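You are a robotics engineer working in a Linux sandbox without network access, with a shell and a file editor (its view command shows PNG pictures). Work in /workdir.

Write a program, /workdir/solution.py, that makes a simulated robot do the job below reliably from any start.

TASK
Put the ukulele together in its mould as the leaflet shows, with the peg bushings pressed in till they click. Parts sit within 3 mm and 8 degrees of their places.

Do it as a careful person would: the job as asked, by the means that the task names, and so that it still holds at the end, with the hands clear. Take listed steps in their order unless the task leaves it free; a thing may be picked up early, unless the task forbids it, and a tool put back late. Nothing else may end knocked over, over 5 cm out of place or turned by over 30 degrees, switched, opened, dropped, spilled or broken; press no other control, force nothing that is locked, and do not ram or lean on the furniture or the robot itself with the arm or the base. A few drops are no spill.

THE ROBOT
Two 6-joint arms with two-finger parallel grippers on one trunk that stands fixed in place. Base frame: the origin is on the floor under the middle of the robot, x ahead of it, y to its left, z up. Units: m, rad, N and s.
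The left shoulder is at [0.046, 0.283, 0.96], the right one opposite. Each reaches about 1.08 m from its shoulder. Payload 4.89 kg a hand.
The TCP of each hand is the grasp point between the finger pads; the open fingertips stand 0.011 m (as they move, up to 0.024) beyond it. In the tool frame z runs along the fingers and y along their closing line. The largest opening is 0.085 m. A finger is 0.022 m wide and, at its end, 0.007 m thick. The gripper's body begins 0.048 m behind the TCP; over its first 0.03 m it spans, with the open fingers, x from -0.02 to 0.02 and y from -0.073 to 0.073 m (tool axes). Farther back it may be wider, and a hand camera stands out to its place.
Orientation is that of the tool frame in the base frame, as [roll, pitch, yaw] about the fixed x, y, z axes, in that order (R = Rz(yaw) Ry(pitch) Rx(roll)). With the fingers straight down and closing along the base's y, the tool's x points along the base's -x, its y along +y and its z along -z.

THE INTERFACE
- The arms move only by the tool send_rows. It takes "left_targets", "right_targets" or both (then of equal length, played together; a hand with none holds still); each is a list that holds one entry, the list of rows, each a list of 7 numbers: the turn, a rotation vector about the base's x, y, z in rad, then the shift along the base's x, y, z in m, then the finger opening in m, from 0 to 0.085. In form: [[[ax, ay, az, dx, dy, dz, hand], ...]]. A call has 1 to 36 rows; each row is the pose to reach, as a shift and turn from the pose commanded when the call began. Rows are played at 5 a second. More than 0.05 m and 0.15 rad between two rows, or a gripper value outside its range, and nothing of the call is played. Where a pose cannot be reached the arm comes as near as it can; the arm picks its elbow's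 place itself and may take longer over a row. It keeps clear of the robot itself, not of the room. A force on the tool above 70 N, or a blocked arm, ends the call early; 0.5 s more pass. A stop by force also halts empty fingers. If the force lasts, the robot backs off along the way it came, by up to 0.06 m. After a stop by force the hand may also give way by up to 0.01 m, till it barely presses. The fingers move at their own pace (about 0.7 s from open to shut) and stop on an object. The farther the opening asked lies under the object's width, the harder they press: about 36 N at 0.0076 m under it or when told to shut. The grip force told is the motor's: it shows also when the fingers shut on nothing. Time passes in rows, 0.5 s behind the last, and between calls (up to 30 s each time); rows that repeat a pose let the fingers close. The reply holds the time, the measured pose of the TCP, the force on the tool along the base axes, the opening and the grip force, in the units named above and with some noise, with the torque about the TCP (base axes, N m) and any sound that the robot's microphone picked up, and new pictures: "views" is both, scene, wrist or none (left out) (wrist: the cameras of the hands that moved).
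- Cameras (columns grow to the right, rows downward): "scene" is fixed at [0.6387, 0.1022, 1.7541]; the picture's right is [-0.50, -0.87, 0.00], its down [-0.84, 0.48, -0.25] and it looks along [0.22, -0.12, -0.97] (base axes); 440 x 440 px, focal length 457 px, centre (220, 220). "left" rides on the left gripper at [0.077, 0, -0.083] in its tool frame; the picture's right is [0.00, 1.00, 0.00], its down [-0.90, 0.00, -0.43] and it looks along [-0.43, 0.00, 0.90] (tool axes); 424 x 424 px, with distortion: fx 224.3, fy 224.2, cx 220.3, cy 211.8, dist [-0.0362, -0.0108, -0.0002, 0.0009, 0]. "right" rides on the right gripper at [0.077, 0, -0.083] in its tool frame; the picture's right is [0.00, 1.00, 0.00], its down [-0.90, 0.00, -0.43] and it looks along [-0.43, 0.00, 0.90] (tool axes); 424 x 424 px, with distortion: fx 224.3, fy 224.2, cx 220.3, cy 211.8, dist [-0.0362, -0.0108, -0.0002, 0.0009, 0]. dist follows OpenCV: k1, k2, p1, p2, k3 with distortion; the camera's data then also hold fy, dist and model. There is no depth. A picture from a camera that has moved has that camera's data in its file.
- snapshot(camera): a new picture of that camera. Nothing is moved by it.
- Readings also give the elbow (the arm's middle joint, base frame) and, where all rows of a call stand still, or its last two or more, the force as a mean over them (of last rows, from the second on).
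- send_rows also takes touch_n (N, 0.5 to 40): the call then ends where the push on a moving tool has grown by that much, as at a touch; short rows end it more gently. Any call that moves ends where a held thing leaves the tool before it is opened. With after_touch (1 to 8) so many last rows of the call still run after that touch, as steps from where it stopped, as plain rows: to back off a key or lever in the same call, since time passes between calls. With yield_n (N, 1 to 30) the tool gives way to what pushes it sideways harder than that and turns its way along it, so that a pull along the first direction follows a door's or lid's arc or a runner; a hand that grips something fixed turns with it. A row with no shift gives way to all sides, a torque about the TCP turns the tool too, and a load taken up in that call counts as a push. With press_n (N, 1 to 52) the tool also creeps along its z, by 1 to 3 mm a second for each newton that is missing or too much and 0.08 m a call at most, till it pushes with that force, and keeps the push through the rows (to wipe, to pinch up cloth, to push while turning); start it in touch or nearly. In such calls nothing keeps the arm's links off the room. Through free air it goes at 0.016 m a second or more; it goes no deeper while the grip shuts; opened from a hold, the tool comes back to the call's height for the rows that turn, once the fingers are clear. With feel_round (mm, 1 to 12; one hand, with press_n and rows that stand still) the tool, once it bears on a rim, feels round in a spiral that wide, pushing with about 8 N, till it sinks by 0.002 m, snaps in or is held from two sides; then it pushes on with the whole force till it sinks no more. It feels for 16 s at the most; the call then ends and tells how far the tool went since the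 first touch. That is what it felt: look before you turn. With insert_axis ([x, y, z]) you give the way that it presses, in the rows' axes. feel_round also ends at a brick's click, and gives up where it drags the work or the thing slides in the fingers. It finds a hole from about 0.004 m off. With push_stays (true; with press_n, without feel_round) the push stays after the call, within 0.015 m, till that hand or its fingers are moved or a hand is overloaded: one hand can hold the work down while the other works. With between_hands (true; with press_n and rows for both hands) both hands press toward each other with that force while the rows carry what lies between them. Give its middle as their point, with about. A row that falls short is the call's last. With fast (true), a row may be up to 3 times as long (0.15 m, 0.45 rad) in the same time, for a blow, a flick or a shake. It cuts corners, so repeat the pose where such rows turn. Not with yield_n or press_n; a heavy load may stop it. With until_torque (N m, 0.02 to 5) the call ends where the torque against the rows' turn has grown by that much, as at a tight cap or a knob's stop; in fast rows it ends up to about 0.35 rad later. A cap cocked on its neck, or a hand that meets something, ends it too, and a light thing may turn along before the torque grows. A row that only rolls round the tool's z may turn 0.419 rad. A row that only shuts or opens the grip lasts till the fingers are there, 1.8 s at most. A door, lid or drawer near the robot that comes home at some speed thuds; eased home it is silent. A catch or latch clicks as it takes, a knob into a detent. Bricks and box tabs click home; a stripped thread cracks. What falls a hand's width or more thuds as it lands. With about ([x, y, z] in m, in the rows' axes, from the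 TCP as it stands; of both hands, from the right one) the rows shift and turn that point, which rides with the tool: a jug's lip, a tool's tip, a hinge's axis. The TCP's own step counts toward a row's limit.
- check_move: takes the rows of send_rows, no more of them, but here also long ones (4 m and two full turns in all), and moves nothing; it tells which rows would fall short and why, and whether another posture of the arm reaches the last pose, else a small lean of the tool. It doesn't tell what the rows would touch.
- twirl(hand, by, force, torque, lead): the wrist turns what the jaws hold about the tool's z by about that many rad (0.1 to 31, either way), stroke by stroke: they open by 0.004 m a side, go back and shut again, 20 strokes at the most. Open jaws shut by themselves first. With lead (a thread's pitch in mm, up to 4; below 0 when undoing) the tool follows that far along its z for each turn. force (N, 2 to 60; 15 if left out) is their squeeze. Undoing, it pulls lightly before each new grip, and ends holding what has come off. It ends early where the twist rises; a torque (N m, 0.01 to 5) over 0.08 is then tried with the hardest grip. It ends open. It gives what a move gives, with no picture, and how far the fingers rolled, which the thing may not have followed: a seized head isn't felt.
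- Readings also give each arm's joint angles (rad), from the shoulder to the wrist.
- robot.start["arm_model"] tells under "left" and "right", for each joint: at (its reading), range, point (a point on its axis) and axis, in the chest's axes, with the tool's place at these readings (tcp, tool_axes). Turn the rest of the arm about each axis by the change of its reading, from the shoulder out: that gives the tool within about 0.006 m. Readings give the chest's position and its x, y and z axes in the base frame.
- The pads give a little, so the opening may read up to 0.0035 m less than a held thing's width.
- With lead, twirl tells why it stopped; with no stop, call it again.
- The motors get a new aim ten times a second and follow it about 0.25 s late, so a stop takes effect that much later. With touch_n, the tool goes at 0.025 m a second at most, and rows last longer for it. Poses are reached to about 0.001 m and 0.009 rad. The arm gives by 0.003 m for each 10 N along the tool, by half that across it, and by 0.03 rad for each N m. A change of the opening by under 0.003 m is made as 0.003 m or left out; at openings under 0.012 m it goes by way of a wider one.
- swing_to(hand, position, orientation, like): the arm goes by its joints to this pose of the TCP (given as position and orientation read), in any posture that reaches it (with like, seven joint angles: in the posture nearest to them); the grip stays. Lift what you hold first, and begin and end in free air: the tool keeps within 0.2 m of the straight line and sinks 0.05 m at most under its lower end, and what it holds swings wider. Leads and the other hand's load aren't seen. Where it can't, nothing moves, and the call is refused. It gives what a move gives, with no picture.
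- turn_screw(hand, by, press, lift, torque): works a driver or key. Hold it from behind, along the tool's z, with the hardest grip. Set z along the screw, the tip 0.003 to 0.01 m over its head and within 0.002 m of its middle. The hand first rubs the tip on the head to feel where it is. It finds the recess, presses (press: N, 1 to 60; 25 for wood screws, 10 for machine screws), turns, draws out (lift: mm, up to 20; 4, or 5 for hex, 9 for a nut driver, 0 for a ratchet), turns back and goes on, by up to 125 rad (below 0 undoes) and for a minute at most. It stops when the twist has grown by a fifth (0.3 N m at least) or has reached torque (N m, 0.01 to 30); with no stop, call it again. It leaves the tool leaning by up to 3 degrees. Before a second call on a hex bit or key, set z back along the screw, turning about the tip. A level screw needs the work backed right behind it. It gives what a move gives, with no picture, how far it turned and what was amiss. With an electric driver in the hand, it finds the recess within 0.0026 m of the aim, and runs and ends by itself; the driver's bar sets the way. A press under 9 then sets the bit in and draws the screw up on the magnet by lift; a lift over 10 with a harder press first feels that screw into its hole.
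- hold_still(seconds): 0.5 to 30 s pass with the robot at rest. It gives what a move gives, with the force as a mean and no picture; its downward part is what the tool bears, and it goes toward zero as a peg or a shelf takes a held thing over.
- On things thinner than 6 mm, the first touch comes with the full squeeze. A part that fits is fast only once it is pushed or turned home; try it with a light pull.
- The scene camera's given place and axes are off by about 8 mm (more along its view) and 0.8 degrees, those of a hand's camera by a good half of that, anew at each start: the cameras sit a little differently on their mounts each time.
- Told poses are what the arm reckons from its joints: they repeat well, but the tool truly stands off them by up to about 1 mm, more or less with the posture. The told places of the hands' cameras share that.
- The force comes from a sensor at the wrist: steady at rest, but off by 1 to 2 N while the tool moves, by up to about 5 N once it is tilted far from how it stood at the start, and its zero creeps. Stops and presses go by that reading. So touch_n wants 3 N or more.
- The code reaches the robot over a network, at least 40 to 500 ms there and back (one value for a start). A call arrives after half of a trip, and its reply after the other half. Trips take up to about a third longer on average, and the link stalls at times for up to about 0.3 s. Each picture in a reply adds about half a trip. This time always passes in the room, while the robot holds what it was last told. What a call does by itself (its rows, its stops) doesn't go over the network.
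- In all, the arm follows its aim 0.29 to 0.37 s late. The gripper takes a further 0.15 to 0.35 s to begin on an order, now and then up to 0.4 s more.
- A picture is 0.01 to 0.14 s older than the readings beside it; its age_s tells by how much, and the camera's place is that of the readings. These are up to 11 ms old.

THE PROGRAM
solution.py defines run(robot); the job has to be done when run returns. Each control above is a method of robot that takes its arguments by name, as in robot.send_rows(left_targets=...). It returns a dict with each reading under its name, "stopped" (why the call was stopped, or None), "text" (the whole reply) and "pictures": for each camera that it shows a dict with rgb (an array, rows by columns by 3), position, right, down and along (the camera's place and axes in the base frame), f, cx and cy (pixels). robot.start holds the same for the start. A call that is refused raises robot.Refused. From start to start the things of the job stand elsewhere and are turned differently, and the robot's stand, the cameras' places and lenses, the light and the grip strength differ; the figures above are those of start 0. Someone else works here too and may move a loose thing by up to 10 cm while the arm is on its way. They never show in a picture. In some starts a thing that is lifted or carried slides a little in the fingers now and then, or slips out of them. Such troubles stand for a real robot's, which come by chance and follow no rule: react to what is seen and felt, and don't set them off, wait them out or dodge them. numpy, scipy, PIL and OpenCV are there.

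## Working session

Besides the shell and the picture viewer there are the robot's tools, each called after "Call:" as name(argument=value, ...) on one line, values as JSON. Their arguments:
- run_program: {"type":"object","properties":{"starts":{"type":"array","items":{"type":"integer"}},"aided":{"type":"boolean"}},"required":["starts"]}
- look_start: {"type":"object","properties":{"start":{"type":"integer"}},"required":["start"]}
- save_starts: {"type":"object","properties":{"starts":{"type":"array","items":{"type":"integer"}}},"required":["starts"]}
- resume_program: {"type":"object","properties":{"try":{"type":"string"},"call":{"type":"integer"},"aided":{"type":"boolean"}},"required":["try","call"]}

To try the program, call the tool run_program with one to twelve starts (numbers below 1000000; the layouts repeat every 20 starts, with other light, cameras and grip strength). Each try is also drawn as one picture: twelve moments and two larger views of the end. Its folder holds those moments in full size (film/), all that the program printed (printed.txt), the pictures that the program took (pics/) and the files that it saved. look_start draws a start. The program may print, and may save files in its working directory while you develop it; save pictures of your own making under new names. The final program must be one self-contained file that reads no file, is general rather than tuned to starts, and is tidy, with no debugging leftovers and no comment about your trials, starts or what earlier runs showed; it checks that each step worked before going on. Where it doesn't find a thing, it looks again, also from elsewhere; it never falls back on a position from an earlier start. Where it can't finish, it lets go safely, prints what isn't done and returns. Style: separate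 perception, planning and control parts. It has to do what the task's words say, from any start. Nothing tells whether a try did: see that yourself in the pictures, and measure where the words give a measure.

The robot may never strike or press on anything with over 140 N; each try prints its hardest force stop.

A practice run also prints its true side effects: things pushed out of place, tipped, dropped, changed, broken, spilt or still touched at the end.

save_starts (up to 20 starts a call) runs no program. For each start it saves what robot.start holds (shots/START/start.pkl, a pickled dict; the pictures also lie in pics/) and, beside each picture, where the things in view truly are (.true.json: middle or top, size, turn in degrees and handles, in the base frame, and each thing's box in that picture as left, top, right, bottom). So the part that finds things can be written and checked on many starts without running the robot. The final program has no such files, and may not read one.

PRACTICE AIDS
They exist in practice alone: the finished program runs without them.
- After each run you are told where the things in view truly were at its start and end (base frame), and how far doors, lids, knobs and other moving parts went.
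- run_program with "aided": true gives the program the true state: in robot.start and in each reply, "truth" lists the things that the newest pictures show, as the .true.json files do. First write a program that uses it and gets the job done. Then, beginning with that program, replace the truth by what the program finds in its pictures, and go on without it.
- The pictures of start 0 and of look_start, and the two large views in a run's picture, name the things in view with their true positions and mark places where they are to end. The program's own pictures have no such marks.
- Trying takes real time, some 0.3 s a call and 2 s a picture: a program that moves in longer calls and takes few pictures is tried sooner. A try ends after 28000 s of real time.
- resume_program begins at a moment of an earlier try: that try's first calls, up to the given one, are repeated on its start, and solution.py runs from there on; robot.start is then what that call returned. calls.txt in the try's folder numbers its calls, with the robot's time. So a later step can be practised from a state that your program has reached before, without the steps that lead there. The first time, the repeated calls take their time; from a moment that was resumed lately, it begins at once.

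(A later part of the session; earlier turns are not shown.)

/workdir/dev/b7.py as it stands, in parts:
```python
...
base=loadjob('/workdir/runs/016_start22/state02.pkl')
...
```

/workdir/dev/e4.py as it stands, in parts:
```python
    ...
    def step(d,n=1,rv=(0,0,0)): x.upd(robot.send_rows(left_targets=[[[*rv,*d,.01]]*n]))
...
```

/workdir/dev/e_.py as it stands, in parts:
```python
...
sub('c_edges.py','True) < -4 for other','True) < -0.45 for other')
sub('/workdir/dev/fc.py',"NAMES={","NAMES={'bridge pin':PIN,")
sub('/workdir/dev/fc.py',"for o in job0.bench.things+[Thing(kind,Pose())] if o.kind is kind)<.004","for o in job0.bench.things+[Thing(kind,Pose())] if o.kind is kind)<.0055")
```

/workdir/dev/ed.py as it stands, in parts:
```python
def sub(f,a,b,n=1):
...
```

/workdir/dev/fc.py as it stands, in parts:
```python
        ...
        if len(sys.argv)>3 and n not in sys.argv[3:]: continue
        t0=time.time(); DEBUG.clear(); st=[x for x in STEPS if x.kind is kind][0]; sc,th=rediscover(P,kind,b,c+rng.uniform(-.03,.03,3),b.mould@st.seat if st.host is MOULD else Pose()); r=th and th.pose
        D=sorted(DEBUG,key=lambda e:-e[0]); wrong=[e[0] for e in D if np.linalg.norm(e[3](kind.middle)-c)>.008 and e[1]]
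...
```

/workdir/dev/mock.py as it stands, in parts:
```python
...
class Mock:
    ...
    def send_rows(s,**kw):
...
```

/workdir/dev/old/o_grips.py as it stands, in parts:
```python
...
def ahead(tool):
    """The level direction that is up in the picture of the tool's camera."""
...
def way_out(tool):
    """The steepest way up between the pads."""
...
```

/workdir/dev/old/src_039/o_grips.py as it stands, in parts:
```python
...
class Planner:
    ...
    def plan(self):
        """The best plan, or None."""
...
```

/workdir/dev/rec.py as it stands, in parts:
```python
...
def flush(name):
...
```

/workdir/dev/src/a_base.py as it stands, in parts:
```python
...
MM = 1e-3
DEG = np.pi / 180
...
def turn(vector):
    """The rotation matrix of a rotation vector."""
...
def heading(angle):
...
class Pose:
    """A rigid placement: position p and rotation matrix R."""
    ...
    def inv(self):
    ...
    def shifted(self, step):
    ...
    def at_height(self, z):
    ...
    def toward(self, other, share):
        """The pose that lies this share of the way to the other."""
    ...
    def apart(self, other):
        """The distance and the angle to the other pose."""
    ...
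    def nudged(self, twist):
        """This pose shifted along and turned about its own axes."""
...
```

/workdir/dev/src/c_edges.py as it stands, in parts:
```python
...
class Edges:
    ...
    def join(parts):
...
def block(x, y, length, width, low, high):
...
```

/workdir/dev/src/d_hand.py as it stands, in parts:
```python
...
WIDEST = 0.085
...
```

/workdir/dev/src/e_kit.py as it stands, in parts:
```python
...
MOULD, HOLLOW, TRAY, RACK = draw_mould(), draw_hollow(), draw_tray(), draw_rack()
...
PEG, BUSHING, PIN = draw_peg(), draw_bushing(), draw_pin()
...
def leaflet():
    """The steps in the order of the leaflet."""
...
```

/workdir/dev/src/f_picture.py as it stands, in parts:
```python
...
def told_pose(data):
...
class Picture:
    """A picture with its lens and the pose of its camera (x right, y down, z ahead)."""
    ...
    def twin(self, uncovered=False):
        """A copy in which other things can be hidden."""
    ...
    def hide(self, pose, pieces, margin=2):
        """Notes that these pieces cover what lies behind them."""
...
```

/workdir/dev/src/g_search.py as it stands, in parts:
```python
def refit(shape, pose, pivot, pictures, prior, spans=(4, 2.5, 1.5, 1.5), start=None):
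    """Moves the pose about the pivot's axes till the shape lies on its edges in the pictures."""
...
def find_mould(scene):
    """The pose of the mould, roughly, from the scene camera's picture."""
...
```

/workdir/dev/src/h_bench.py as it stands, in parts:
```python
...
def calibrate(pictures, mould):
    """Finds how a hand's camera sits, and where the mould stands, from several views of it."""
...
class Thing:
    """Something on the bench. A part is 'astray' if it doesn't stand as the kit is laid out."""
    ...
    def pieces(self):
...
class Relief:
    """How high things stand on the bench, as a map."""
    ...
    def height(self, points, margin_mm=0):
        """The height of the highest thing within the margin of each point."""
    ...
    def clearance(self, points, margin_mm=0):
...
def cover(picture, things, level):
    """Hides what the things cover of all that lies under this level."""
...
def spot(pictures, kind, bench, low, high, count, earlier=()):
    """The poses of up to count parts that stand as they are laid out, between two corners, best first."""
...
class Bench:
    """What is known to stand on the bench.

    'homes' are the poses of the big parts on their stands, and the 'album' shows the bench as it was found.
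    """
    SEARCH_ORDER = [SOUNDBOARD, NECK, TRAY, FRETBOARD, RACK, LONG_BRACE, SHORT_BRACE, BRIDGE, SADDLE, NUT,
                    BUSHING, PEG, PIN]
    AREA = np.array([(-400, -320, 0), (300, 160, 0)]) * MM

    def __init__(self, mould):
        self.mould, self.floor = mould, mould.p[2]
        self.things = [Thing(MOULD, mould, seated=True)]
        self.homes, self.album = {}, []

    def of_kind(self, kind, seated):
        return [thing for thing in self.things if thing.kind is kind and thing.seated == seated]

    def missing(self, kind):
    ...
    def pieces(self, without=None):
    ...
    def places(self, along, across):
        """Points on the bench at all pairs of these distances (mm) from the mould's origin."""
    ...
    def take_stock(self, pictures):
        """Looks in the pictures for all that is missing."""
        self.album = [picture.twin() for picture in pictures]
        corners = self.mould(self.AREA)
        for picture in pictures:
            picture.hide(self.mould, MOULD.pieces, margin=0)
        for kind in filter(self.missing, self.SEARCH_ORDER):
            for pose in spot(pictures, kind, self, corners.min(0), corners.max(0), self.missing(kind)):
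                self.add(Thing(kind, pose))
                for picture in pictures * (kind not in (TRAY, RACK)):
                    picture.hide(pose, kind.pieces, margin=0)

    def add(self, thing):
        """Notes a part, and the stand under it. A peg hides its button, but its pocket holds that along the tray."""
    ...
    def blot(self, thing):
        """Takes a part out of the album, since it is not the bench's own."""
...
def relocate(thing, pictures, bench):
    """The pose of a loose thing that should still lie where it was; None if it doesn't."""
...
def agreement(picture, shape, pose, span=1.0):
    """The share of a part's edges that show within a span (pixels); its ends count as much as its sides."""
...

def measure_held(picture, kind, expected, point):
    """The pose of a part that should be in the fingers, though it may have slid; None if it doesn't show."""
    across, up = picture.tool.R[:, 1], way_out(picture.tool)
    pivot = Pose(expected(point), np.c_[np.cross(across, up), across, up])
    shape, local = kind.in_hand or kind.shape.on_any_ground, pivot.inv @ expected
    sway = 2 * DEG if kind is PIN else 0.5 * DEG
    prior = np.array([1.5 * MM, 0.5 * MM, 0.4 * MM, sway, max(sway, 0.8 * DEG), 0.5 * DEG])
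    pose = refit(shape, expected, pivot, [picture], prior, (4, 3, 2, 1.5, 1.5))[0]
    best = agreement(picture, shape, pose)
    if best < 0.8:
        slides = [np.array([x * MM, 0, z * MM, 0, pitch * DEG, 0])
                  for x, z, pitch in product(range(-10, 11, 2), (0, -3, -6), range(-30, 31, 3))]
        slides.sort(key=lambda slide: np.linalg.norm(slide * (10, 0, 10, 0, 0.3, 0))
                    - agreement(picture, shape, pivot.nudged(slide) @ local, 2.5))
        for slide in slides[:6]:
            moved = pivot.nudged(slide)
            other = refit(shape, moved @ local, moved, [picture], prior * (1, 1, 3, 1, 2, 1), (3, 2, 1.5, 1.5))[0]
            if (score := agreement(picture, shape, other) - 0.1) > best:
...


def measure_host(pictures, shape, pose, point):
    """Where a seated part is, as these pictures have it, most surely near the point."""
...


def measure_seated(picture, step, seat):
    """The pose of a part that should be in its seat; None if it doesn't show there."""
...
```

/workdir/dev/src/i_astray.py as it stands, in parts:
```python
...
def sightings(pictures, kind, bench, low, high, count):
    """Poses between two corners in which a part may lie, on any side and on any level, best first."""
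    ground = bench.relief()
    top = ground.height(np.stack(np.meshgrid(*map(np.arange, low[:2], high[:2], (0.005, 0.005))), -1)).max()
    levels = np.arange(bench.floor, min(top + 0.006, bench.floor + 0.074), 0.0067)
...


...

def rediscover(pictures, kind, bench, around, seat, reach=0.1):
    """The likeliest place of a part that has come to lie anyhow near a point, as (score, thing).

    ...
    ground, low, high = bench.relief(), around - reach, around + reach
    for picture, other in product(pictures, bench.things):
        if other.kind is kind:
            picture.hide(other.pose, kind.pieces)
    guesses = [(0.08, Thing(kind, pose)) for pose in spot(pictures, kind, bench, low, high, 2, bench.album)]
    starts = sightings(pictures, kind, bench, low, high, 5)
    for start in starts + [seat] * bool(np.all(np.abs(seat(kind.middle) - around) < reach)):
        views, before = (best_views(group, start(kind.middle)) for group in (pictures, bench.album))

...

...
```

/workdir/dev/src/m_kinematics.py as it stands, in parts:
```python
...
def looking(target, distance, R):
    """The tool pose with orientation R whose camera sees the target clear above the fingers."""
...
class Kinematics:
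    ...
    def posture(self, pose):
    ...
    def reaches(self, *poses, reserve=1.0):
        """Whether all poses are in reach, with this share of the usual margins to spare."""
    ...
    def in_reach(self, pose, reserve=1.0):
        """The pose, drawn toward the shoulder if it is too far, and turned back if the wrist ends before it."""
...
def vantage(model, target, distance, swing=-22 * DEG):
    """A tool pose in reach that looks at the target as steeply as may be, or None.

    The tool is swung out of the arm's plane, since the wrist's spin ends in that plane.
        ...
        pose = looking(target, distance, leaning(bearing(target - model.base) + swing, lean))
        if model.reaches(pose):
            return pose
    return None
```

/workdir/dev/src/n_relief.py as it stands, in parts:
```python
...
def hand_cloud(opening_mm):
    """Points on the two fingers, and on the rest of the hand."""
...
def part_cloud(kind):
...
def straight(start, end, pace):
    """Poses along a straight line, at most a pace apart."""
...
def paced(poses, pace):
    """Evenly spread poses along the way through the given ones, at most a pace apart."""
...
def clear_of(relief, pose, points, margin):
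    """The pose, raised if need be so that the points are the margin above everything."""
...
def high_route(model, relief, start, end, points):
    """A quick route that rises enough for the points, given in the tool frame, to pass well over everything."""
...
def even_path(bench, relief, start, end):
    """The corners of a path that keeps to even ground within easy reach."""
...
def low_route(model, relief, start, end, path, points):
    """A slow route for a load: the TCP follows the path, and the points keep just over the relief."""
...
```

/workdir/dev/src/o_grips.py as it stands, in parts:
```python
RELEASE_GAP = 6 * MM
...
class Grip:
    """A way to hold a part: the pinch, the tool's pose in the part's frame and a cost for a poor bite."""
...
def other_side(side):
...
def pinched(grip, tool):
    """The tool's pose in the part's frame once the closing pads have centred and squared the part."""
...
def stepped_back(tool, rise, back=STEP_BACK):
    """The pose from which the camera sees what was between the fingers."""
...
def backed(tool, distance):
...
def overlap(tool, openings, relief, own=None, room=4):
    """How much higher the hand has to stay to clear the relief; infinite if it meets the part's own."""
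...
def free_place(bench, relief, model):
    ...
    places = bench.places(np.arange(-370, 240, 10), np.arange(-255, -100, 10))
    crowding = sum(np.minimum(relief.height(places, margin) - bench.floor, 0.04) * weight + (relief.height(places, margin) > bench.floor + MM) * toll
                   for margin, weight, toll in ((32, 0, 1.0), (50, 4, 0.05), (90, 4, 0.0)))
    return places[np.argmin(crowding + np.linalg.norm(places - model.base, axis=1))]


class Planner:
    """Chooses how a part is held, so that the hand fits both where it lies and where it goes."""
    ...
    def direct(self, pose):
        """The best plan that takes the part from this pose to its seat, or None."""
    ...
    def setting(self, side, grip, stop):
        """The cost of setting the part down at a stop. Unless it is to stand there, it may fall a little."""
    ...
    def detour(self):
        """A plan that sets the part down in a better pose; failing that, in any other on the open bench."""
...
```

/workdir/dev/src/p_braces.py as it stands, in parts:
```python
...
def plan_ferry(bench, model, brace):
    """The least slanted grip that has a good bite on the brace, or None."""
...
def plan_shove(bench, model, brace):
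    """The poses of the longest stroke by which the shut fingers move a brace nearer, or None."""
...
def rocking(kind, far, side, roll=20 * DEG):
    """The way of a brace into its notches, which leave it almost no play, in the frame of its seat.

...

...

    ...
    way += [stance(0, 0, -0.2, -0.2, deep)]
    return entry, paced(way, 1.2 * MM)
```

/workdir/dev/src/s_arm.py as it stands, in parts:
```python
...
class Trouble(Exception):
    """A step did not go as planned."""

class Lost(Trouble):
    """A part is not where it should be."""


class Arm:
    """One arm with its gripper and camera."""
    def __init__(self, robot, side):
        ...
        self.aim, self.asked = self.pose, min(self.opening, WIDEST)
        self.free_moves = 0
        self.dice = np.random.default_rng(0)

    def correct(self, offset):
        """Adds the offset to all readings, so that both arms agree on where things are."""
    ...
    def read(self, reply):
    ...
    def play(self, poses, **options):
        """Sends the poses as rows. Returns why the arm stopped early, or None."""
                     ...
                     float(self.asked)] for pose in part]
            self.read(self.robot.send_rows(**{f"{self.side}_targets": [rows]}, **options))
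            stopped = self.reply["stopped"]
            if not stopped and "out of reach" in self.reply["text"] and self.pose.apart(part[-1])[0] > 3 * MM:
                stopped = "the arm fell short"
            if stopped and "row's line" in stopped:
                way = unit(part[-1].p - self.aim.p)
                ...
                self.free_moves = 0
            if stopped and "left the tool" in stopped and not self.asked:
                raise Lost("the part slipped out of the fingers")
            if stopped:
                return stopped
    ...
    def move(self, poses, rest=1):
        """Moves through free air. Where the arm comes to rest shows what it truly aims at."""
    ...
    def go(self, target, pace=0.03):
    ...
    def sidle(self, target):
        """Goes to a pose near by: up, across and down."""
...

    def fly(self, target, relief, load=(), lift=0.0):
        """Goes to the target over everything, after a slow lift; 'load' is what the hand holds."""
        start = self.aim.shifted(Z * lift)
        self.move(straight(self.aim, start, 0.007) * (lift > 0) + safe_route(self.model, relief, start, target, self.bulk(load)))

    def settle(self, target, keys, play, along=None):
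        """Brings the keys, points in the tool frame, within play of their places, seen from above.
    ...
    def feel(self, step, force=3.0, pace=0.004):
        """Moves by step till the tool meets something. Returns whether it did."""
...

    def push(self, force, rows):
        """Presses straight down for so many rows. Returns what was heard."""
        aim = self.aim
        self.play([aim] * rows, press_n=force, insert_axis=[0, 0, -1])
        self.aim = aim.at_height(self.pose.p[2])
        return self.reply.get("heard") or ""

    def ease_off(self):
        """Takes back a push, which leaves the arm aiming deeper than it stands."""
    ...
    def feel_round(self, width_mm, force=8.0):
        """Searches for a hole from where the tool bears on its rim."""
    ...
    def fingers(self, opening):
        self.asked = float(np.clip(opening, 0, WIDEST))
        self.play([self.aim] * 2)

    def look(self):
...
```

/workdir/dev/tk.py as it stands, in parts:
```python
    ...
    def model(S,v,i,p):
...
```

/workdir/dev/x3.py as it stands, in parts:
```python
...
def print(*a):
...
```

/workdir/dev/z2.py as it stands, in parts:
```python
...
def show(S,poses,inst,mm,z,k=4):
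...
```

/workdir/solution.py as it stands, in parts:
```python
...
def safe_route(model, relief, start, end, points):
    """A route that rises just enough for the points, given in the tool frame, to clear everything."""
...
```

```bash
cd /workdir/dev; python - <<'E'
from ed import sub
sub('p_braces.py','    return entry, paced(way, 1.2 * MM)','    return entry, [pose for a, b in zip(way, way[1:]) for pose in straight(a, b, 1.2 * MM)]')
sub('o_grips.py','''    crowding = sum(np.minimum(relief.height(places, margin) - bench.floor, 0.04) * weight + (relief.height(places, margin) > bench.floor + MM) * toll
                   for margin, weight, toll in ((32, 0, 1.0), (50, 4, 0.05), (90, 4, 0.0)))
    return places[np.argmin(crowding + np.linalg.norm(places - model.base, axis=1))]''','''    crowding = sum(weight * np.minimum(relief.height(places, margin) - bench.floor, most)
                   for margin, most, weight in ((30, 0.003, 300), (45, 0.04, 4), (80, 0.04, 3)))
    return places[np.argmin(crowding + np.linalg.norm(places - model.base, axis=1))]''')
# perception
sub('i_astray.py','''    for picture, other in product(pictures, bench.things):
        if other.kind is kind:
            picture.hide(other.pose, kind.pieces)
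    guesses = [(0.08, Thing(kind, pose)) for pose in spot(pictures, kind, bench, low, high, 2, bench.album)]
    starts = sightings(pictures, kind, bench, low, high, 5)
''','''    starts = sightings(pictures, kind, bench, low, high, 5)
    guesses = [(0.08, Thing(kind, pose)) for pose in spot(pictures, kind, bench, low, high, 2, bench.album)]
''')
sub('i_astray.py','''    ground = bench.relief()
    top =''','''    for picture, other in product(pictures, bench.things):
        if other.kind is kind:
            picture.hide(other.pose, kind.pieces)
    ground = bench.relief()
    top =''')
sub('i_astray.py','def rediscover(pictures, kind, bench, around, seat, reach=0.1):','def rediscover(pictures, kind, bench, around, seat, reach):')
sub('/workdir/dev/fc.py','else Pose())','else Pose(),.11)')
sub('h_bench.py','''        self.album = [picture.twin() for picture in pictures]
        corners = self.mould(self.AREA)
        for picture in pictures:
            picture.hide(self.mould, MOULD.pieces, margin=0)
        for kind in filter(self.missing, self.SEARCH_ORDER):
            for pose in spot(pictures, kind, self, corners.min(0), corners.max(0), self.missing(kind)):
                self.add(Thing(kind, pose))
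                for picture in pictures * (kind not in (TRAY, RACK)):
                    picture.hide(pose, kind.pieces, margin=0)
''','''        self.album += [picture.twin() for picture in pictures]
        hidden = []
        for kind in filter(self.missing, self.SEARCH_ORDER):
            for thing in self.things:
                if thing not in hidden and (thing.kind.pinches or thing.seated):
                    hidden.append(thing)
                    for picture in pictures:
                        picture.hide(thing.pose, thing.kind.pieces, margin=0)
            for pose in spot(pictures, kind, self, *self.area, self.missing(kind)):
                self.add(Thing(kind, pose))
''')
sub('h_bench.py','''    AREA = np.array([(-400, -320, 0), (300, 160, 0)]) * MM
''','''    CLUTTER = [block(-550, -215, 300, 400, 0, 45), block(410, -100, 300, 600, 0, 45)]
''')
sub('h_bench.py','''        self.homes, self.album = {}, []
''','''        self.homes, self.album = {}, []
        corners = self.places((-400, 300), (-320, 160))
        self.area = corners.min(0), corners.max(0)
''')
sub('h_bench.py','''    'homes' are the poses of the big parts on their stands, and the 'album' shows the bench as it was found.
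''','''    'homes' are the poses of the big parts on their stands, and the 'album' shows the bench as it was found.
    Beyond the kit, to both sides, other things may stand: the 'CLUTTER'.
''')
s=open('src/h_bench.py').read()
a=s.index('def measure_held'); b=s.index('def measure_host')
s=s[:a]+'''def measure_held(picture, kind, expected, point, up):
    """The pose of a part that should be in the fingers, though it may have slid; None if it doesn't show.

    'up' is the direction in which the part was lifted off its ground; its place is surest that way.
    """
    across = picture.tool.R[:, 1]
    pivot = Pose(expected(point), np.c_[np.cross(across, up), across, up])
    shape, local = kind.in_hand or kind.shape.on_any_ground, pivot.inv @ expected
    sway = 2 * DEG if kind is PIN else 0.5 * DEG
    prior = np.array([1.5 * MM, 0.5 * MM, 0.4 * MM, sway, max(sway, 0.8 * DEG), 0.5 * DEG])
    pose = refit(shape, expected, pivot, [picture], prior, (4, 3, 2, 1.5, 1.5))[0]
    best = agreement(picture, shape, pose)
    if best < 0.8:
        pitches = range(-30, 31, 3) if kind in (PIN, *BRACES) else (0, -3, 3)
        slides = [np.array([x * MM, 0, z * MM, 0, pitch * DEG, 0])
                  for x, z, pitch in product(range(-8, 9, 2), (0, -2, -4, -6), pitches)]
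        slides.sort(key=lambda slide: np.linalg.norm(slide * (10, 0, 10, 0, 0.3, 0))
                    - agreement(picture, shape, pivot.nudged(slide) @ local, 2.5))
        needed = max(best + 0.15, 0.85) if best > 0.45 else 0.6
        for slide in slides[:6]:
            moved = pivot.nudged(slide)
            other = refit(shape, moved @ local, moved, [picture], prior * (1, 1, 3, 1, 2, 1), (3, 2, 1.5, 1.5))[0]
            if (score := agreement(picture, shape, other)) > needed:
                pose, best, needed = other, score, score + 0.02
    return pose if best > 0.45 else None


'''+s[b:]
open('src/h_bench.py','w').write(s)
sub('m_kinematics.py','''    """A tool pose in reach that looks at the target as steeply as may be, or None.
''','''    """A tool pose in reach that looks at the target as steeply as may be.
''')
sub('m_kinematics.py','''        if model.reaches(pose):
            return pose
    return None''','''        if model.reaches(pose):
            break
    return model.in_reach(pose)''')
# arm
sub('s_arm.py','''        self.free_moves = 0
        self.dice''','''        self.holds, self.free_moves = False, 0
        self.dice''')
sub('s_arm.py','''            self.read(self.robot.send_rows(**{f"{self.side}_targets": [rows]}, **options))
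''','''            try:
                self.read(self.robot.send_rows(**{f"{self.side}_targets": [rows]}, **options))
            except self.robot.Refused as refusal:
                raise Trouble(f"a move was refused: {refusal}") from refusal
''')
sub('s_arm.py','''            if stopped and "left the tool" in stopped and not self.asked:
                raise Lost("the part slipped out of the fingers")
''','''            is_parted = "left the tool" in (stopped or "")
            if self.holds and (is_parted or self.opening < 1.2 * MM):
                self.holds = False
                raise Trouble("the part slipped out of the fingers")
            if is_parted:
                nearest = np.argmin([np.dot(self.pose.apart(pose), (1, 0.3)) for pose in part])
                return self.play(poses[first + nearest:], **options)
''')
sub('s_arm.py','''class Lost(Trouble):
    """A part is not where it should be."""


''','')
sub('s_arm.py','''    def fly(self, target, relief, load=(), lift=0.0):
        """Goes to the target over everything, after a slow lift; 'load' is what the hand holds."""
        start = self.aim.shifted(Z * lift)
        self.move(straight(self.aim, start, 0.007) * (lift > 0) + safe_route(self.model, relief, start, target, self.bulk(load)))
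''','''    def fly(self, target, relief):
        """Takes the empty hand to the target, well over everything."""
        self.move(high_route(self.model, relief, self.aim, target, self.bulk()))
''')
sub('s_arm.py','''    def push(self, force, rows):
        """Presses straight down for so many rows. Returns what was heard."""
        aim = self.aim
        self.play([aim] * rows, press_n=force, insert_axis=[0, 0, -1])
        self.aim = aim.at_height(self.pose.p[2])
''','''    def push(self, force, rows, end=None):
        """Presses straight down for so many rows, and meanwhile turns to the end pose. Returns what was heard."""
        end = (end or self.aim).at_height(self.aim.p[2])
        self.play([self.aim.toward(end, (k + 1) / rows) for k in range(rows)], press_n=force, insert_axis=[0, 0, -1])
        self.aim = end.at_height(self.pose.p[2])
''')
sub('s_arm.py','''        self.asked = float(np.clip(opening, 0, WIDEST))
        self.play([self.aim] * 2)
''','''        self.asked, self.holds = float(np.clip(opening, 0, WIDEST)), self.holds and not opening
        self.play([self.aim] * 2)

    def loosen(self):
        """Opens the fingers just enough to let go."""
        self.fingers(max(self.opening + RELEASE_GAP, 0.012))
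''')
E
cat > src/t_job.py <<'E'


@dataclass
class Hold:
    """A part in a hand; 'up' is the direction, in the tool's frame, in which it was lifted."""
    arm: Arm
    thing: Thing
    grip: Grip
    up: np.ndarray

    @property
    def pose(self):
        return self.arm.pose @ self.grip.tool.inv

    @property
    def bulk(self):
        return self.arm.bulk(self.grip.tool.inv(part_cloud(self.thing.kind)))

    def keys(self, step):
        return self.grip.tool.inv(np.c_[np.array(step.keys) * MM, np.zeros(len(step.keys))])


HOVER = 2.5
PATIENCE = 8
STRADDLE = 7.5 * MM
SURVEY = {"left": [(-280, -190), (-290, 10), (-190, 85), (-80, 85), (30, 0), (-70, -200)],
          "right": [(190, -190), (175, 10), (55, -10), (50, -215)]}


class Job:
    """The assembly, step by step."""

    def __init__(self, robot):
        self.robot = robot
        self.arms = {side: Arm(robot, side) for side in ("left", "right")}
        self.models = {side: arm.model for side, arm in self.arms.items()}
        self.bench = self.working = self.hold = None

    # ---- getting about

    def relief(self):
        return self.bench.relief(without=self.hold and self.hold.thing)

    def airspace(self):
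        """What a hand has to clear in flight; things that are not of the kit count as 6 cm high."""
        return Relief(self.bench.floor + 0.06, self.bench.pieces())

    def hover(self, arm, pose):
        """Flies the empty hand to the pose, or as near to it as is clear and in reach."""
        arm.fly(arm.model.in_reach(clear_of(self.relief(), pose, arm.bulk(), 0.011)), self.airspace())

    def approach(self, arm, pose):
        """Brings the empty hand to a pose near by, over everything if it has to turn."""
        if abs(arm.model.posture(pose)[5] - arm.model.posture(arm.aim)[5]) > 0.15:
            self.hover(arm, pose)
        arm.sidle(pose)

    def carry(self, target):
        """Takes the held part to where the tool has this pose, slowly and low over the bench."""
        arm, thing, bench = self.hold.arm, self.hold.thing, self.bench
        relief = Relief(bench.floor, bench.pieces(without=thing) + [bench.mould(piece) for piece in bench.CLUTTER])
        path = np.array([arm.aim.p, target.p]) if thing.kind.stand else even_path(bench, relief, arm.aim.p, target.p)
        arm.move(low_route(arm.model, relief, arm.aim, target, path, self.hold.bulk))

    def park(self, arm):
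        spot_below = np.r_[arm.model.base[:2] + (0.55, 0), self.bench.floor + 0.04]
        arm.fly(vantage(arm.model, spot_below, 0.3), self.airspace())

    def use(self, side):
        """Clears the bench for this arm."""
        if self.working not in (None, side):
            self.park(self.arms[self.working])
        self.working = side
        return self.arms[side]

    # ---- looking

    def view(self, side, point, distance):
        arm = self.use(side)
        self.hover(arm, vantage(arm.model, point, distance))
        return arm.look()

    def overview(self, side, shift=0):
        """Pictures of this arm's half of the bench."""
        return [self.view(side, self.bench.mould(np.array([u + shift, v + shift, 25]) * MM), 0.23) for u, v in SURVEY[side]]

    def locate_mould(self):
        """The mould as the scene camera has it. If it doesn't show, the hands draw back for another look."""
        scene = self.robot.start["pictures"]["scene"]
        for _ in range(3):
            mould, fit = find_mould(Picture(scene, told_pose(scene)))
            if fit.match > 0.3:
                return mould
            for arm in self.arms.values():
                arm.go(arm.aim.shifted((-0.05, 0.06 * np.sign(arm.model.base[1]), 0.02)))
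            scene = self.robot.snapshot(camera="scene")["pictures"]["scene"]
        raise Trouble("the mould is not to be seen")

    def survey(self):
        """Finds the mould, calibrates both hand cameras on it, and finds the parts."""
        self.bench, pictures = Bench(self.locate_mould()), []
        for side, arm in self.arms.items():
            views = self.overview(side)
            arm.mount, mould, _ = calibrate(views, self.bench.mould)
            if not pictures:
                self.bench = Bench(mould)
            arm.correct(self.bench.mould.p - mould.p)
            arm.model.floor = self.bench.floor
            for picture in views:
                picture.tool = picture.tool.shifted(arm.offset)
                picture.aim(arm.mount)
            pictures += views
        self.bench.take_stock(pictures)
        if any(map(self.bench.missing, self.bench.SEARCH_ORDER)):
            self.bench.take_stock(self.overview("right", -35) + self.overview("left", 35))

    def views_round(self, kind, point):
        """Three pictures of the place where a part may lie."""
        side = "left" if point[1] > self.bench.mould.p[1] - 0.075 else "right"
        self.use(side).asked = WIDEST
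        point = np.r_[point[:2], self.bench.relief().height(point, 10) + 0.005]
        return [self.view(side, point + 0.04 * heading(angle * DEG), 0.155 + kind.radius / 2) for angle in (70, 190, 310)]

    def look_for(self, kind, seat, point, pictures):
        """Finds a missing part: in the pictures of a point if it is there, else anywhere on the bench."""
        found = [rediscover(pictures, kind, self.bench, point, seat, 0.11)] if pictures else [(0, None)]
        if found[0][0] < 0.78:
            wide = self.overview(self.working, 15) + self.overview(other_side(self.working), 15)
            for pose in sightings(wide, kind, self.bench, *self.bench.area, 4):
                point = pose(kind.middle)
                found.append(rediscover(self.views_round(kind, point), kind, self.bench, point, seat, 0.035))
                if found[-1][0] > 0.78:
                    break
        score, thing = max(found, key=lambda entry: entry[0])
        if score < 0.58:
            raise Trouble(f"no {kind.name} is to be found")
        self.bench.add(thing)
        return thing

    def look_closely(self, arm, thing, tool):
        """Measures a loose thing once more, from behind the pose that is to take it."""
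        pictures = []
        if thing.kind.is_long:
            self.hover(arm, looking(thing.middle, 0.09 + thing.kind.radius, tool.R))
            pictures.append(arm.look())
        elif thing.astray:
            pictures.append(self.view(arm.side, thing.middle, 0.13))
        self.hover(arm, stepped_back(tool, 0.015))
        pose = relocate(thing, pictures + [arm.look()], self.bench)
        if pose is None:
            raise Trouble(f"the {thing.kind.name} has moved")
        thing.pose = pose

    def sight(self):
        """Measures how the part sits in the fingers. Returns the picture, with the part hidden."""
        arm, kind, grip = self.hold.arm, self.hold.thing.kind, self.hold.grip
        picture = arm.look()
        pose = measure_held(picture, kind, self.hold.pose, grip.point, arm.pose.R @ self.hold.up)
        if pose is None:
            raise Trouble(f"the {kind.name} is not in the fingers")
        self.hold.grip = Grip(grip.pinch, pose.inv @ arm.pose)
        picture.hide(pose, kind.pieces)
        return picture

    def find_seat(self, pictures, step, host, place, thing):
        """The pose that a part should take, as these pictures have it; 'place' is that pose in its host."""
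        point = host.pose(place.p)
        for picture in pictures:
            cover(picture, [other for other in self.bench.things if other not in (host, thing)], point[2] + step.sunk * MM)
        shape = step.landmarks or (host.kind.shape if host.kind is MOULD else host.kind.shape.on_any_ground)
        return measure_host(pictures, shape, host.pose, point) @ place

    def seated_pose(self, picture, step, host, thing):
        """The pose in which a picture shows the part in its seat; None if it doesn't."""
        kind, around, picture = step.kind, picture.twin(), picture.twin()
        around.hide(host.pose @ step.seat, kind.pieces)
        seat = self.find_seat([around], step, host, step.seat, thing)
        cover(picture, [other for other in self.bench.things if other is not thing], seat(kind.corners)[:, 2].max())
        pose = measure_seated(picture, step, seat)
        if pose is None or np.linalg.norm(pose(kind.corners) - seat(kind.corners), axis=1).max() > 2.5 * MM:
            return None
        return pose

    # ---- taking a part and setting it down

    def pinch(self, arm, thing, grip, pose):
        """Closes the fingers on the thing, which is at this pose."""
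        arm.fingers(0)
        if not grip.width - min(3.5 * MM, grip.width / 2) < arm.opening < grip.width + 2.5 * MM:
            raise Trouble(f"the fingers missed the {thing.kind.name}")
        self.hold = Hold(arm, thing, Grip(grip.pinch, pinched(grip, pose.inv @ arm.pose)), way_out(arm.pose) @ arm.pose.R)
        arm.holds = True

    def take(self, arm, thing, grip):
        """Takes a loose thing from above."""
        arm.asked = grip.opening
        self.look_closely(arm, thing, thing.pose @ grip.tool)
        tool = thing.pose @ grip.tool
        arm.sidle(clear_of(self.relief(), tool, arm.bulk(), 5 * MM))
        if arm.feel(tool.p - arm.aim.p, force=4):
            if arm.pose.p[2] > tool.p[2] + (1.5 + thing.astray) * MM:
                raise Trouble(f"the fingers met something at the {thing.kind.name}")
            arm.go(arm.aim.shifted(Z * 0.7 * MM))
        elif thing.kind.pocket and not thing.astray:
            arm.settle(tool, grip.tool.inv(grip.point)[None], 0.25 * MM, along=tool.R[:, 1])
        self.pinch(arm, thing, grip, thing.pose)

    def release(self):
        hold, self.hold = self.hold, None
        hold.thing.pose = hold.pose
        hold.arm.loosen()

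    def set_down(self, tool):
        """Carries the held part to where the tool has this pose, lowers it till it bears, and lets go."""
        arm = self.hold.arm
        self.carry(clear_of(self.relief(), tool, self.hold.bulk, 6 * MM))
        arm.feel(Z * (tool.p[2] - arm.aim.p[2] - 3 * MM), force=2.5, pace=0.002)
        self.release()

    def rise(self, arm):
        """Lifts the open hand off what it has set down."""
        arm.go(arm.model.in_reach(arm.aim.shifted(way_out(arm.aim) * 0.02), 0.3), 0.008)

    def let_go(self, planner):
        """Sets down what is held, where it came from if that is in reach, and lifts the hand clear."""
        arm = self.hold.arm if self.hold else self.arms[self.working]
        try:
            if arm.holds:
                grip = self.hold.grip
                stops = [stop for stop in (self.hold.thing.pose, *planner.stops) if planner.setting(arm.side, grip, stop) < np.inf]
                self.set_down(stops[0] @ grip.tool if stops else arm.aim.shifted(-Z * self.relief().clearance(arm.aim(self.hold.bulk))))
        except Trouble as trouble:
            print(f"{planner.kind.name}: {trouble}")
        if self.hold:
            self.release()
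        elif not arm.asked:
            arm.loosen()
        self.rise(arm)

    def ferry(self, arm, brace, plan):
        """Takes a brace aslant and sets it down on the free bench."""
        arm.asked, way = plan.opening, way_out(plan.tool) * 0.016
        self.approach(arm, plan.tool.shifted(way))
        if arm.feel(-way):
            arm.go(arm.aim.shifted(Z * 0.7 * MM))
        arm.fingers(0)
        if not 4 * MM < arm.opening < 14 * MM:
            raise Trouble(f"the fingers missed the {brace.kind.name}")
        self.hold, arm.holds = Hold(arm, brace, Grip(brace.kind.pinches[0], brace.pose.inv @ arm.pose), -Z), True
        self.set_down(plan.landing.shifted(-Z * 3 * MM))
        arm.fingers(0.022)

    def shove(self, arm, brace, poses):
        """Pushes a brace along from behind."""
        self.approach(arm, poses[0].shifted(Z * 0.012))
        arm.feel(-Z * 0.012)
        arm.play(poses[1:], touch_n=12)
        brace.pose = brace.pose.shifted((arm.pose.p - poses[0].p) * (1, 1, 0))

    def bring_near(self, brace):
        """Brings a brace that lies too far off for a square grip nearer to the free bench."""
        arm = self.use("left")
        for has_looked in (False, True):
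            ferry = plan_ferry(self.bench, arm.model, brace)
            shove = None if ferry else plan_shove(self.bench, arm.model, brace)
            if not ferry and not shove:
                raise Trouble(f"the {brace.kind.name} is out of reach")
            arm.asked = ferry.opening if ferry else 0.0
            if not has_looked:
                self.look_closely(arm, brace, ferry.tool if ferry else shove[0])
        if ferry:
            self.ferry(arm, brace, ferry)
        else:
            self.shove(arm, brace, shove)

    def restage(self, thing, planner):
        """Brings a part that can't go to its seat as it lies into a better pose."""
        if thing.kind in BRACES and self.bench.mould.inv(thing.middle)[1] > -0.02:
            self.bring_near(thing)
        elif plan := planner.detour():
            self.take(self.use(plan.side), thing, plan.grip)
            self.set_down(plan.goal @ self.hold.grip.tool)
        else:
            raise Trouble(f"there is no way to take the {thing.kind.name}")
        self.rise(self.arms[self.working])

    def hand_over(self, plan):
        """Passes the held part to the other hand."""
        giver, taker, thing = self.hold.arm, self.arms[plan.side], self.hold.thing
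        self.carry(plan.meeting @ self.hold.grip.tool)
        self.sight()
        pose = self.hold.pose
        tool = pose @ plan.grip.tool
        near = backed(tool, 0.05)
        if pose.apart(plan.meeting)[1] > 8 * DEG or not taker.model.reaches(tool, near):
            raise Trouble(f"the {thing.kind.name} has turned in the fingers")
        taker.asked = plan.grip.opening + RELEASE_GAP
        taker.fly(self.aside(taker, near), self.airspace())
        try:
            taker.move(straight(taker.aim, near, 0.03) + straight(near, tool, 0.008))
            self.pinch(taker, thing, plan.grip, pose)
        except Trouble:
            self.withdraw(taker)
            raise
        self.working = plan.side
        self.withdraw(giver)

    @staticmethod
    def aside(arm, pose):
        """A pose above this one and toward the arm's own side."""
        return arm.model.in_reach(pose.shifted((0, 0.13 * np.sign(arm.model.base[1]), 0.07)))

    def withdraw(self, arm):
        """Takes a hand away from a part that the other one holds."""
        arm.fingers(0.02)
        away = backed(arm.aim, 0.05)
        arm.move(straight(arm.aim, away, 0.015) + straight(away, self.aside(arm, away), 0.03))
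        self.park(arm)

    # ---- putting it in

    def lower(self, step, seat, width):
        """Lowers the held part from over its seat. Returns whether it went in."""
        arm, grip = self.hold.arm, self.hold.grip
        tool = seat @ grip.tool
        depth = max(step.drop * MM, overlap(tool, (grip.width, grip.slack), self.relief())) if step.drop else -1.5 * MM

        def passing(x, z):
            return tool.shifted((seat.R[:, 0] * x + Z * z) * MM)

        def is_in():
            return (self.hold.pose.p - seat.p)[2] < (depth if step.drop else step.early * MM) + 1.5 * MM

        over = passing(step.lead_in[0][0] if step.lead_in else 0, step.entry + HOVER)
        arm.sidle(over)
        arm.settle(over, self.hold.keys(step), step.play * MM)
        for x, z in step.lead_in:
            if arm.feel(passing(x, z).p - over.p, force=3, pace=0.002):
                return False
            over = passing(x, z)
        arm.feel(Z * (tool.p[2] + depth - over.p[2]), force=3 if step.drop else 4, pace=0.002)
        if not is_in() and step.nudge:
            arm.push(step.nudge, 8)
            if step.kind is PEG and self.hold.thing.astray:
                self.twist_in(is_in)
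            if not is_in():
                arm.feel_round(width)
                arm.push(step.nudge, 5)
            arm.ease_off()
        return is_in()

    def twist_in(self, is_in):
        """Turns a peg to and fro on its slot, till it drops in."""
        arm, axis = self.hold.arm, Pose(self.hold.pose.p)
        local = axis.inv @ arm.aim
        for angle in np.array([1, 2, 1, 0, -1, -2, -3, -4, -2, 0, 2, 3, 4, 2, 0]) * 6 * DEG:
            end = axis @ Pose(R=turn(Z * angle)) @ local
            if not is_in() and arm.model.reaches(end):
                arm.push(4, 5, end)

    def rock_in(self, step, seat):
        """Rocks a brace into its notches. Returns whether it went in."""
        arm, grip = self.hold.arm, self.hold.grip
        far = np.sign(ahead(seat @ grip.tool) @ seat.R[:, 1])
        for roll, side in product(np.array([20, 14, 8]) * DEG, (1, -1)):
            entry, way = ([seat @ pose @ grip.tool for pose in poses] for poses in rocking(step.kind, far, side, roll))
            if arm.model.reaches(*entry, *way, reserve=0.1):
                break
        else:
            raise Trouble(f"the {step.kind.name} cannot be brought to its seat")
        arm.sidle(entry[0])
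        arm.settle(entry[0], self.hold.keys(step), step.play * MM)
        if arm.play(straight(arm.aim, entry[1], 1.2 * MM) + way):
            return False
        arm.feel(Z * ((seat @ grip.tool).p[2] - arm.aim.p[2] - MM), force=8, pace=0.002)
        return (self.hold.pose.p - seat.p)[2] < 2.7 * MM

    def insert(self, step, host, place):
        """Carries the held part over its seat and lowers it in. Returns the seat."""
        arm, thing, relief = self.hold.arm, self.hold.thing, self.relief()
        for attempt in range(4):
            pictures = []
            for back, aside in step.views:
                view = stepped_back(host.pose @ place @ self.hold.grip.tool, (step.entry + HOVER) * MM, back * MM)
                view = view.shifted(view.R[:, 1] * -np.sign(view.R[0, 1]) * aside * MM)
                view = arm.model.in_reach(clear_of(relief, view, self.hold.bulk, 5 * MM), 0.1)
                if attempt or pictures:
                    arm.sidle(view)
                else:
                    self.carry(view)
                pictures.append(self.sight())
            seat = self.find_seat(pictures, step, host, place, thing)
            if self.rock_in(step, seat) if thing.kind in BRACES else self.lower(step, seat, 1 + attempt):
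                return seat
        raise Trouble(f"the {thing.kind.name} does not go in")

    def shake_down(self, arm):
        """Sways a bushing that has caught on the rim of its hole till it drops in under the fingertips."""
        middle = arm.aim
        for offset in (0, 1, -1, 0, 1.5, -1.5, 0.5, -0.5):
            arm.fingers(STRADDLE)
            if arm.opening < STRADDLE + 2.5 * MM:
                arm.go(middle)
                return
            start = middle.shifted(ahead(middle) * offset * MM)
            arm.move([start.shifted(Z * MM), start])
            arm.fingers(0.017)
            arm.move([start.shifted(start.R[:, 1] * y * MM) for y in (1, 2, 3, 3.5, 3.5, 1, -1, -2, -3, -3.5, -3.5, 0)])
        raise Trouble("the bushing does not drop into its hole")

    def press_home(self, arm, seat):
        """Presses on a bushing's flange, a fingertip to each side of the post, till it clicks or stands flush."""
        over, heights = arm.aim, []
        for force in (34, 40, 46):
            arm.feel(-Z * 0.008, pace=0.002)
            heights.append(arm.pose(hand_cloud(round(STRADDLE / MM))[0])[:, 2].min() - seat(BUSHING.corners)[:, 2].max())
            clicked = heights[-1] < heights[0] - 1.3 * MM
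            if not clicked:
                clicked = "snap" in arm.push(force, 9)
                arm.ease_off()
            arm.fingers(0.014)
            arm.go(over, 0.004)
            if clicked:
                return
            arm.fingers(STRADDLE)
        if heights[-1] > 0:
            raise Trouble("the bushing did not click")

    def inspect(self, arm, step, host, thing):
        """Looks whether the part sits in its seat."""
        relief, kind = self.relief(), step.kind
        above = clear_of(relief, arm.aim, arm.bulk(), 0.012)
        if kind.is_long:
            arm.go(above, 0.015)
            picture = self.view(arm.side, thing.middle, 0.09 + kind.radius)
        else:
            arm.sidle(clear_of(relief, stepped_back(above, 0), arm.bulk(), 0.012))
            picture = arm.look()
        pose = self.seated_pose(picture, step, host, thing)
        if pose is None:
            raise Trouble(f"the {kind.name} does not show in its place")
        thing.pose = pose

    def fit(self, step, thing, host, plan):
        """Takes a part, puts it in and checks that it sits."""
        if plan.fetch:
            self.take(self.use(other_side(plan.side)), thing, plan.fetch)
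            self.hand_over(plan)
        else:
            self.take(self.use(plan.side), thing, plan.grip)
        arm = self.hold.arm
        seat = self.insert(step, host, host.pose.inv @ plan.goal)
        self.release()
        thing.pose = seat
        if step.kind is BUSHING:
            self.shake_down(arm)
            self.press_home(arm, seat)
        thing.seated = True
        self.inspect(arm, step, host, thing)

    # ---- a whole step

    def look_again(self, step, host, thing):
        """Finds a part anew, be it in its seat or anywhere else."""
        kind, seat = step.kind, host.pose @ step.seat
        self.bench.things.remove(thing)
        pictures = self.views_round(kind, thing.middle)
        if np.linalg.norm(thing.middle - seat(kind.middle)) < 0.05 and (thing.seated or kind is not BUSHING):
            poses = list(filter(None, (self.seated_pose(picture, step, host, thing) for picture in pictures)))
            if len(poses) > 1:
                self.bench.things.append(Thing(kind, poses[0].toward(poses[1], 0.5), seated=True))
                return self.bench.things[-1]
        return self.look_for(kind, seat, thing.middle, pictures)

    def next_part(self, step, host):
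        """A loose part for the step. One that has not been seen yet is looked for."""
        for thing in self.bench.of_kind(step.kind, False):
            return thing
        self.bench.album = []
        return self.look_for(step.kind, host.pose @ step.seat, None, [])

    def do(self, step):
        """Seats one part. Whenever something goes wrong, it lets go, looks again and starts afresh."""
        host, mishaps = self.bench.of_kind(step.host, True)[0], 0
        thing = self.next_part(step, host)
        self.bench.blot(thing)
        for _ in range(20):
            planner = Planner(self.bench, self.models, thing, step, host.pose)
            try:
                if plan := planner.direct(thing.pose):
                    return self.fit(step, thing, host, plan)
                self.restage(thing, planner)
            except Trouble as trouble:
                print(f"{step.kind.name}: {trouble}")
                self.let_go(planner)
                mishaps += 1
            thing = self.look_again(step, host, thing)
            if thing.seated:
                return
            if mishaps == PATIENCE:
                break
        raise Trouble(f"the {step.kind.name} could not be put in")

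    def stand_clear(self):
        if self.bench and self.working:
            self.park(self.arms[self.working])


def run(robot):
    job, steps = Job(robot), leaflet()
    try:
        job.survey()
        while steps:
            job.do(steps[0])
            steps.pop(0)
    except Trouble as trouble:
        print(f"Stopped: {trouble}. Not put in: {', '.join(step.kind.name for step in steps)}.")
    try:
        job.stand_clear()
    except Trouble as trouble:
        print(f"The hand is not clear: {trouble}.")
E
cat /tmp/fs.txt | wc -l; sed -n 1,12p b7.py; grep -n "Pose" src/a_base.py | head -3
```

```text
8
from b1 import *
base=loadjob('/workdir/runs/016_start22/state02.pkl')
def setup(s):
    st=pickle.load(open(f'/workdir/shots/{s}/start.pkl','rb')); models={k:Kinematics(st,k) for k in ('left','right')}
    for m in models.values(): m.floor=.74
    b=Bench(base.bench.mould); b.things=[t for t in base.bench.things if t.kind not in BRACES]
    for n,t in braces(s).items():
        K=KINDS[n]; R=turn(Z*t['yaw']*DEG)
        if t['tilt']==90: R=R@turn(Y*np.pi/2)
        elif t['tilt']: R=R@turn(X*t['tilt']*DEG*(-1 if t['centre'][1]>.114 else 1))
        b.things.append(Thing(K,Pose(np.array(t['centre'])-R@K.middle,R)))
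    return b,models
60:class Pose:
69:        return Pose(p, turn(Z * yaw))
72:        return Pose(self.p + self.R @ other.p, self.R @ other.R)
```

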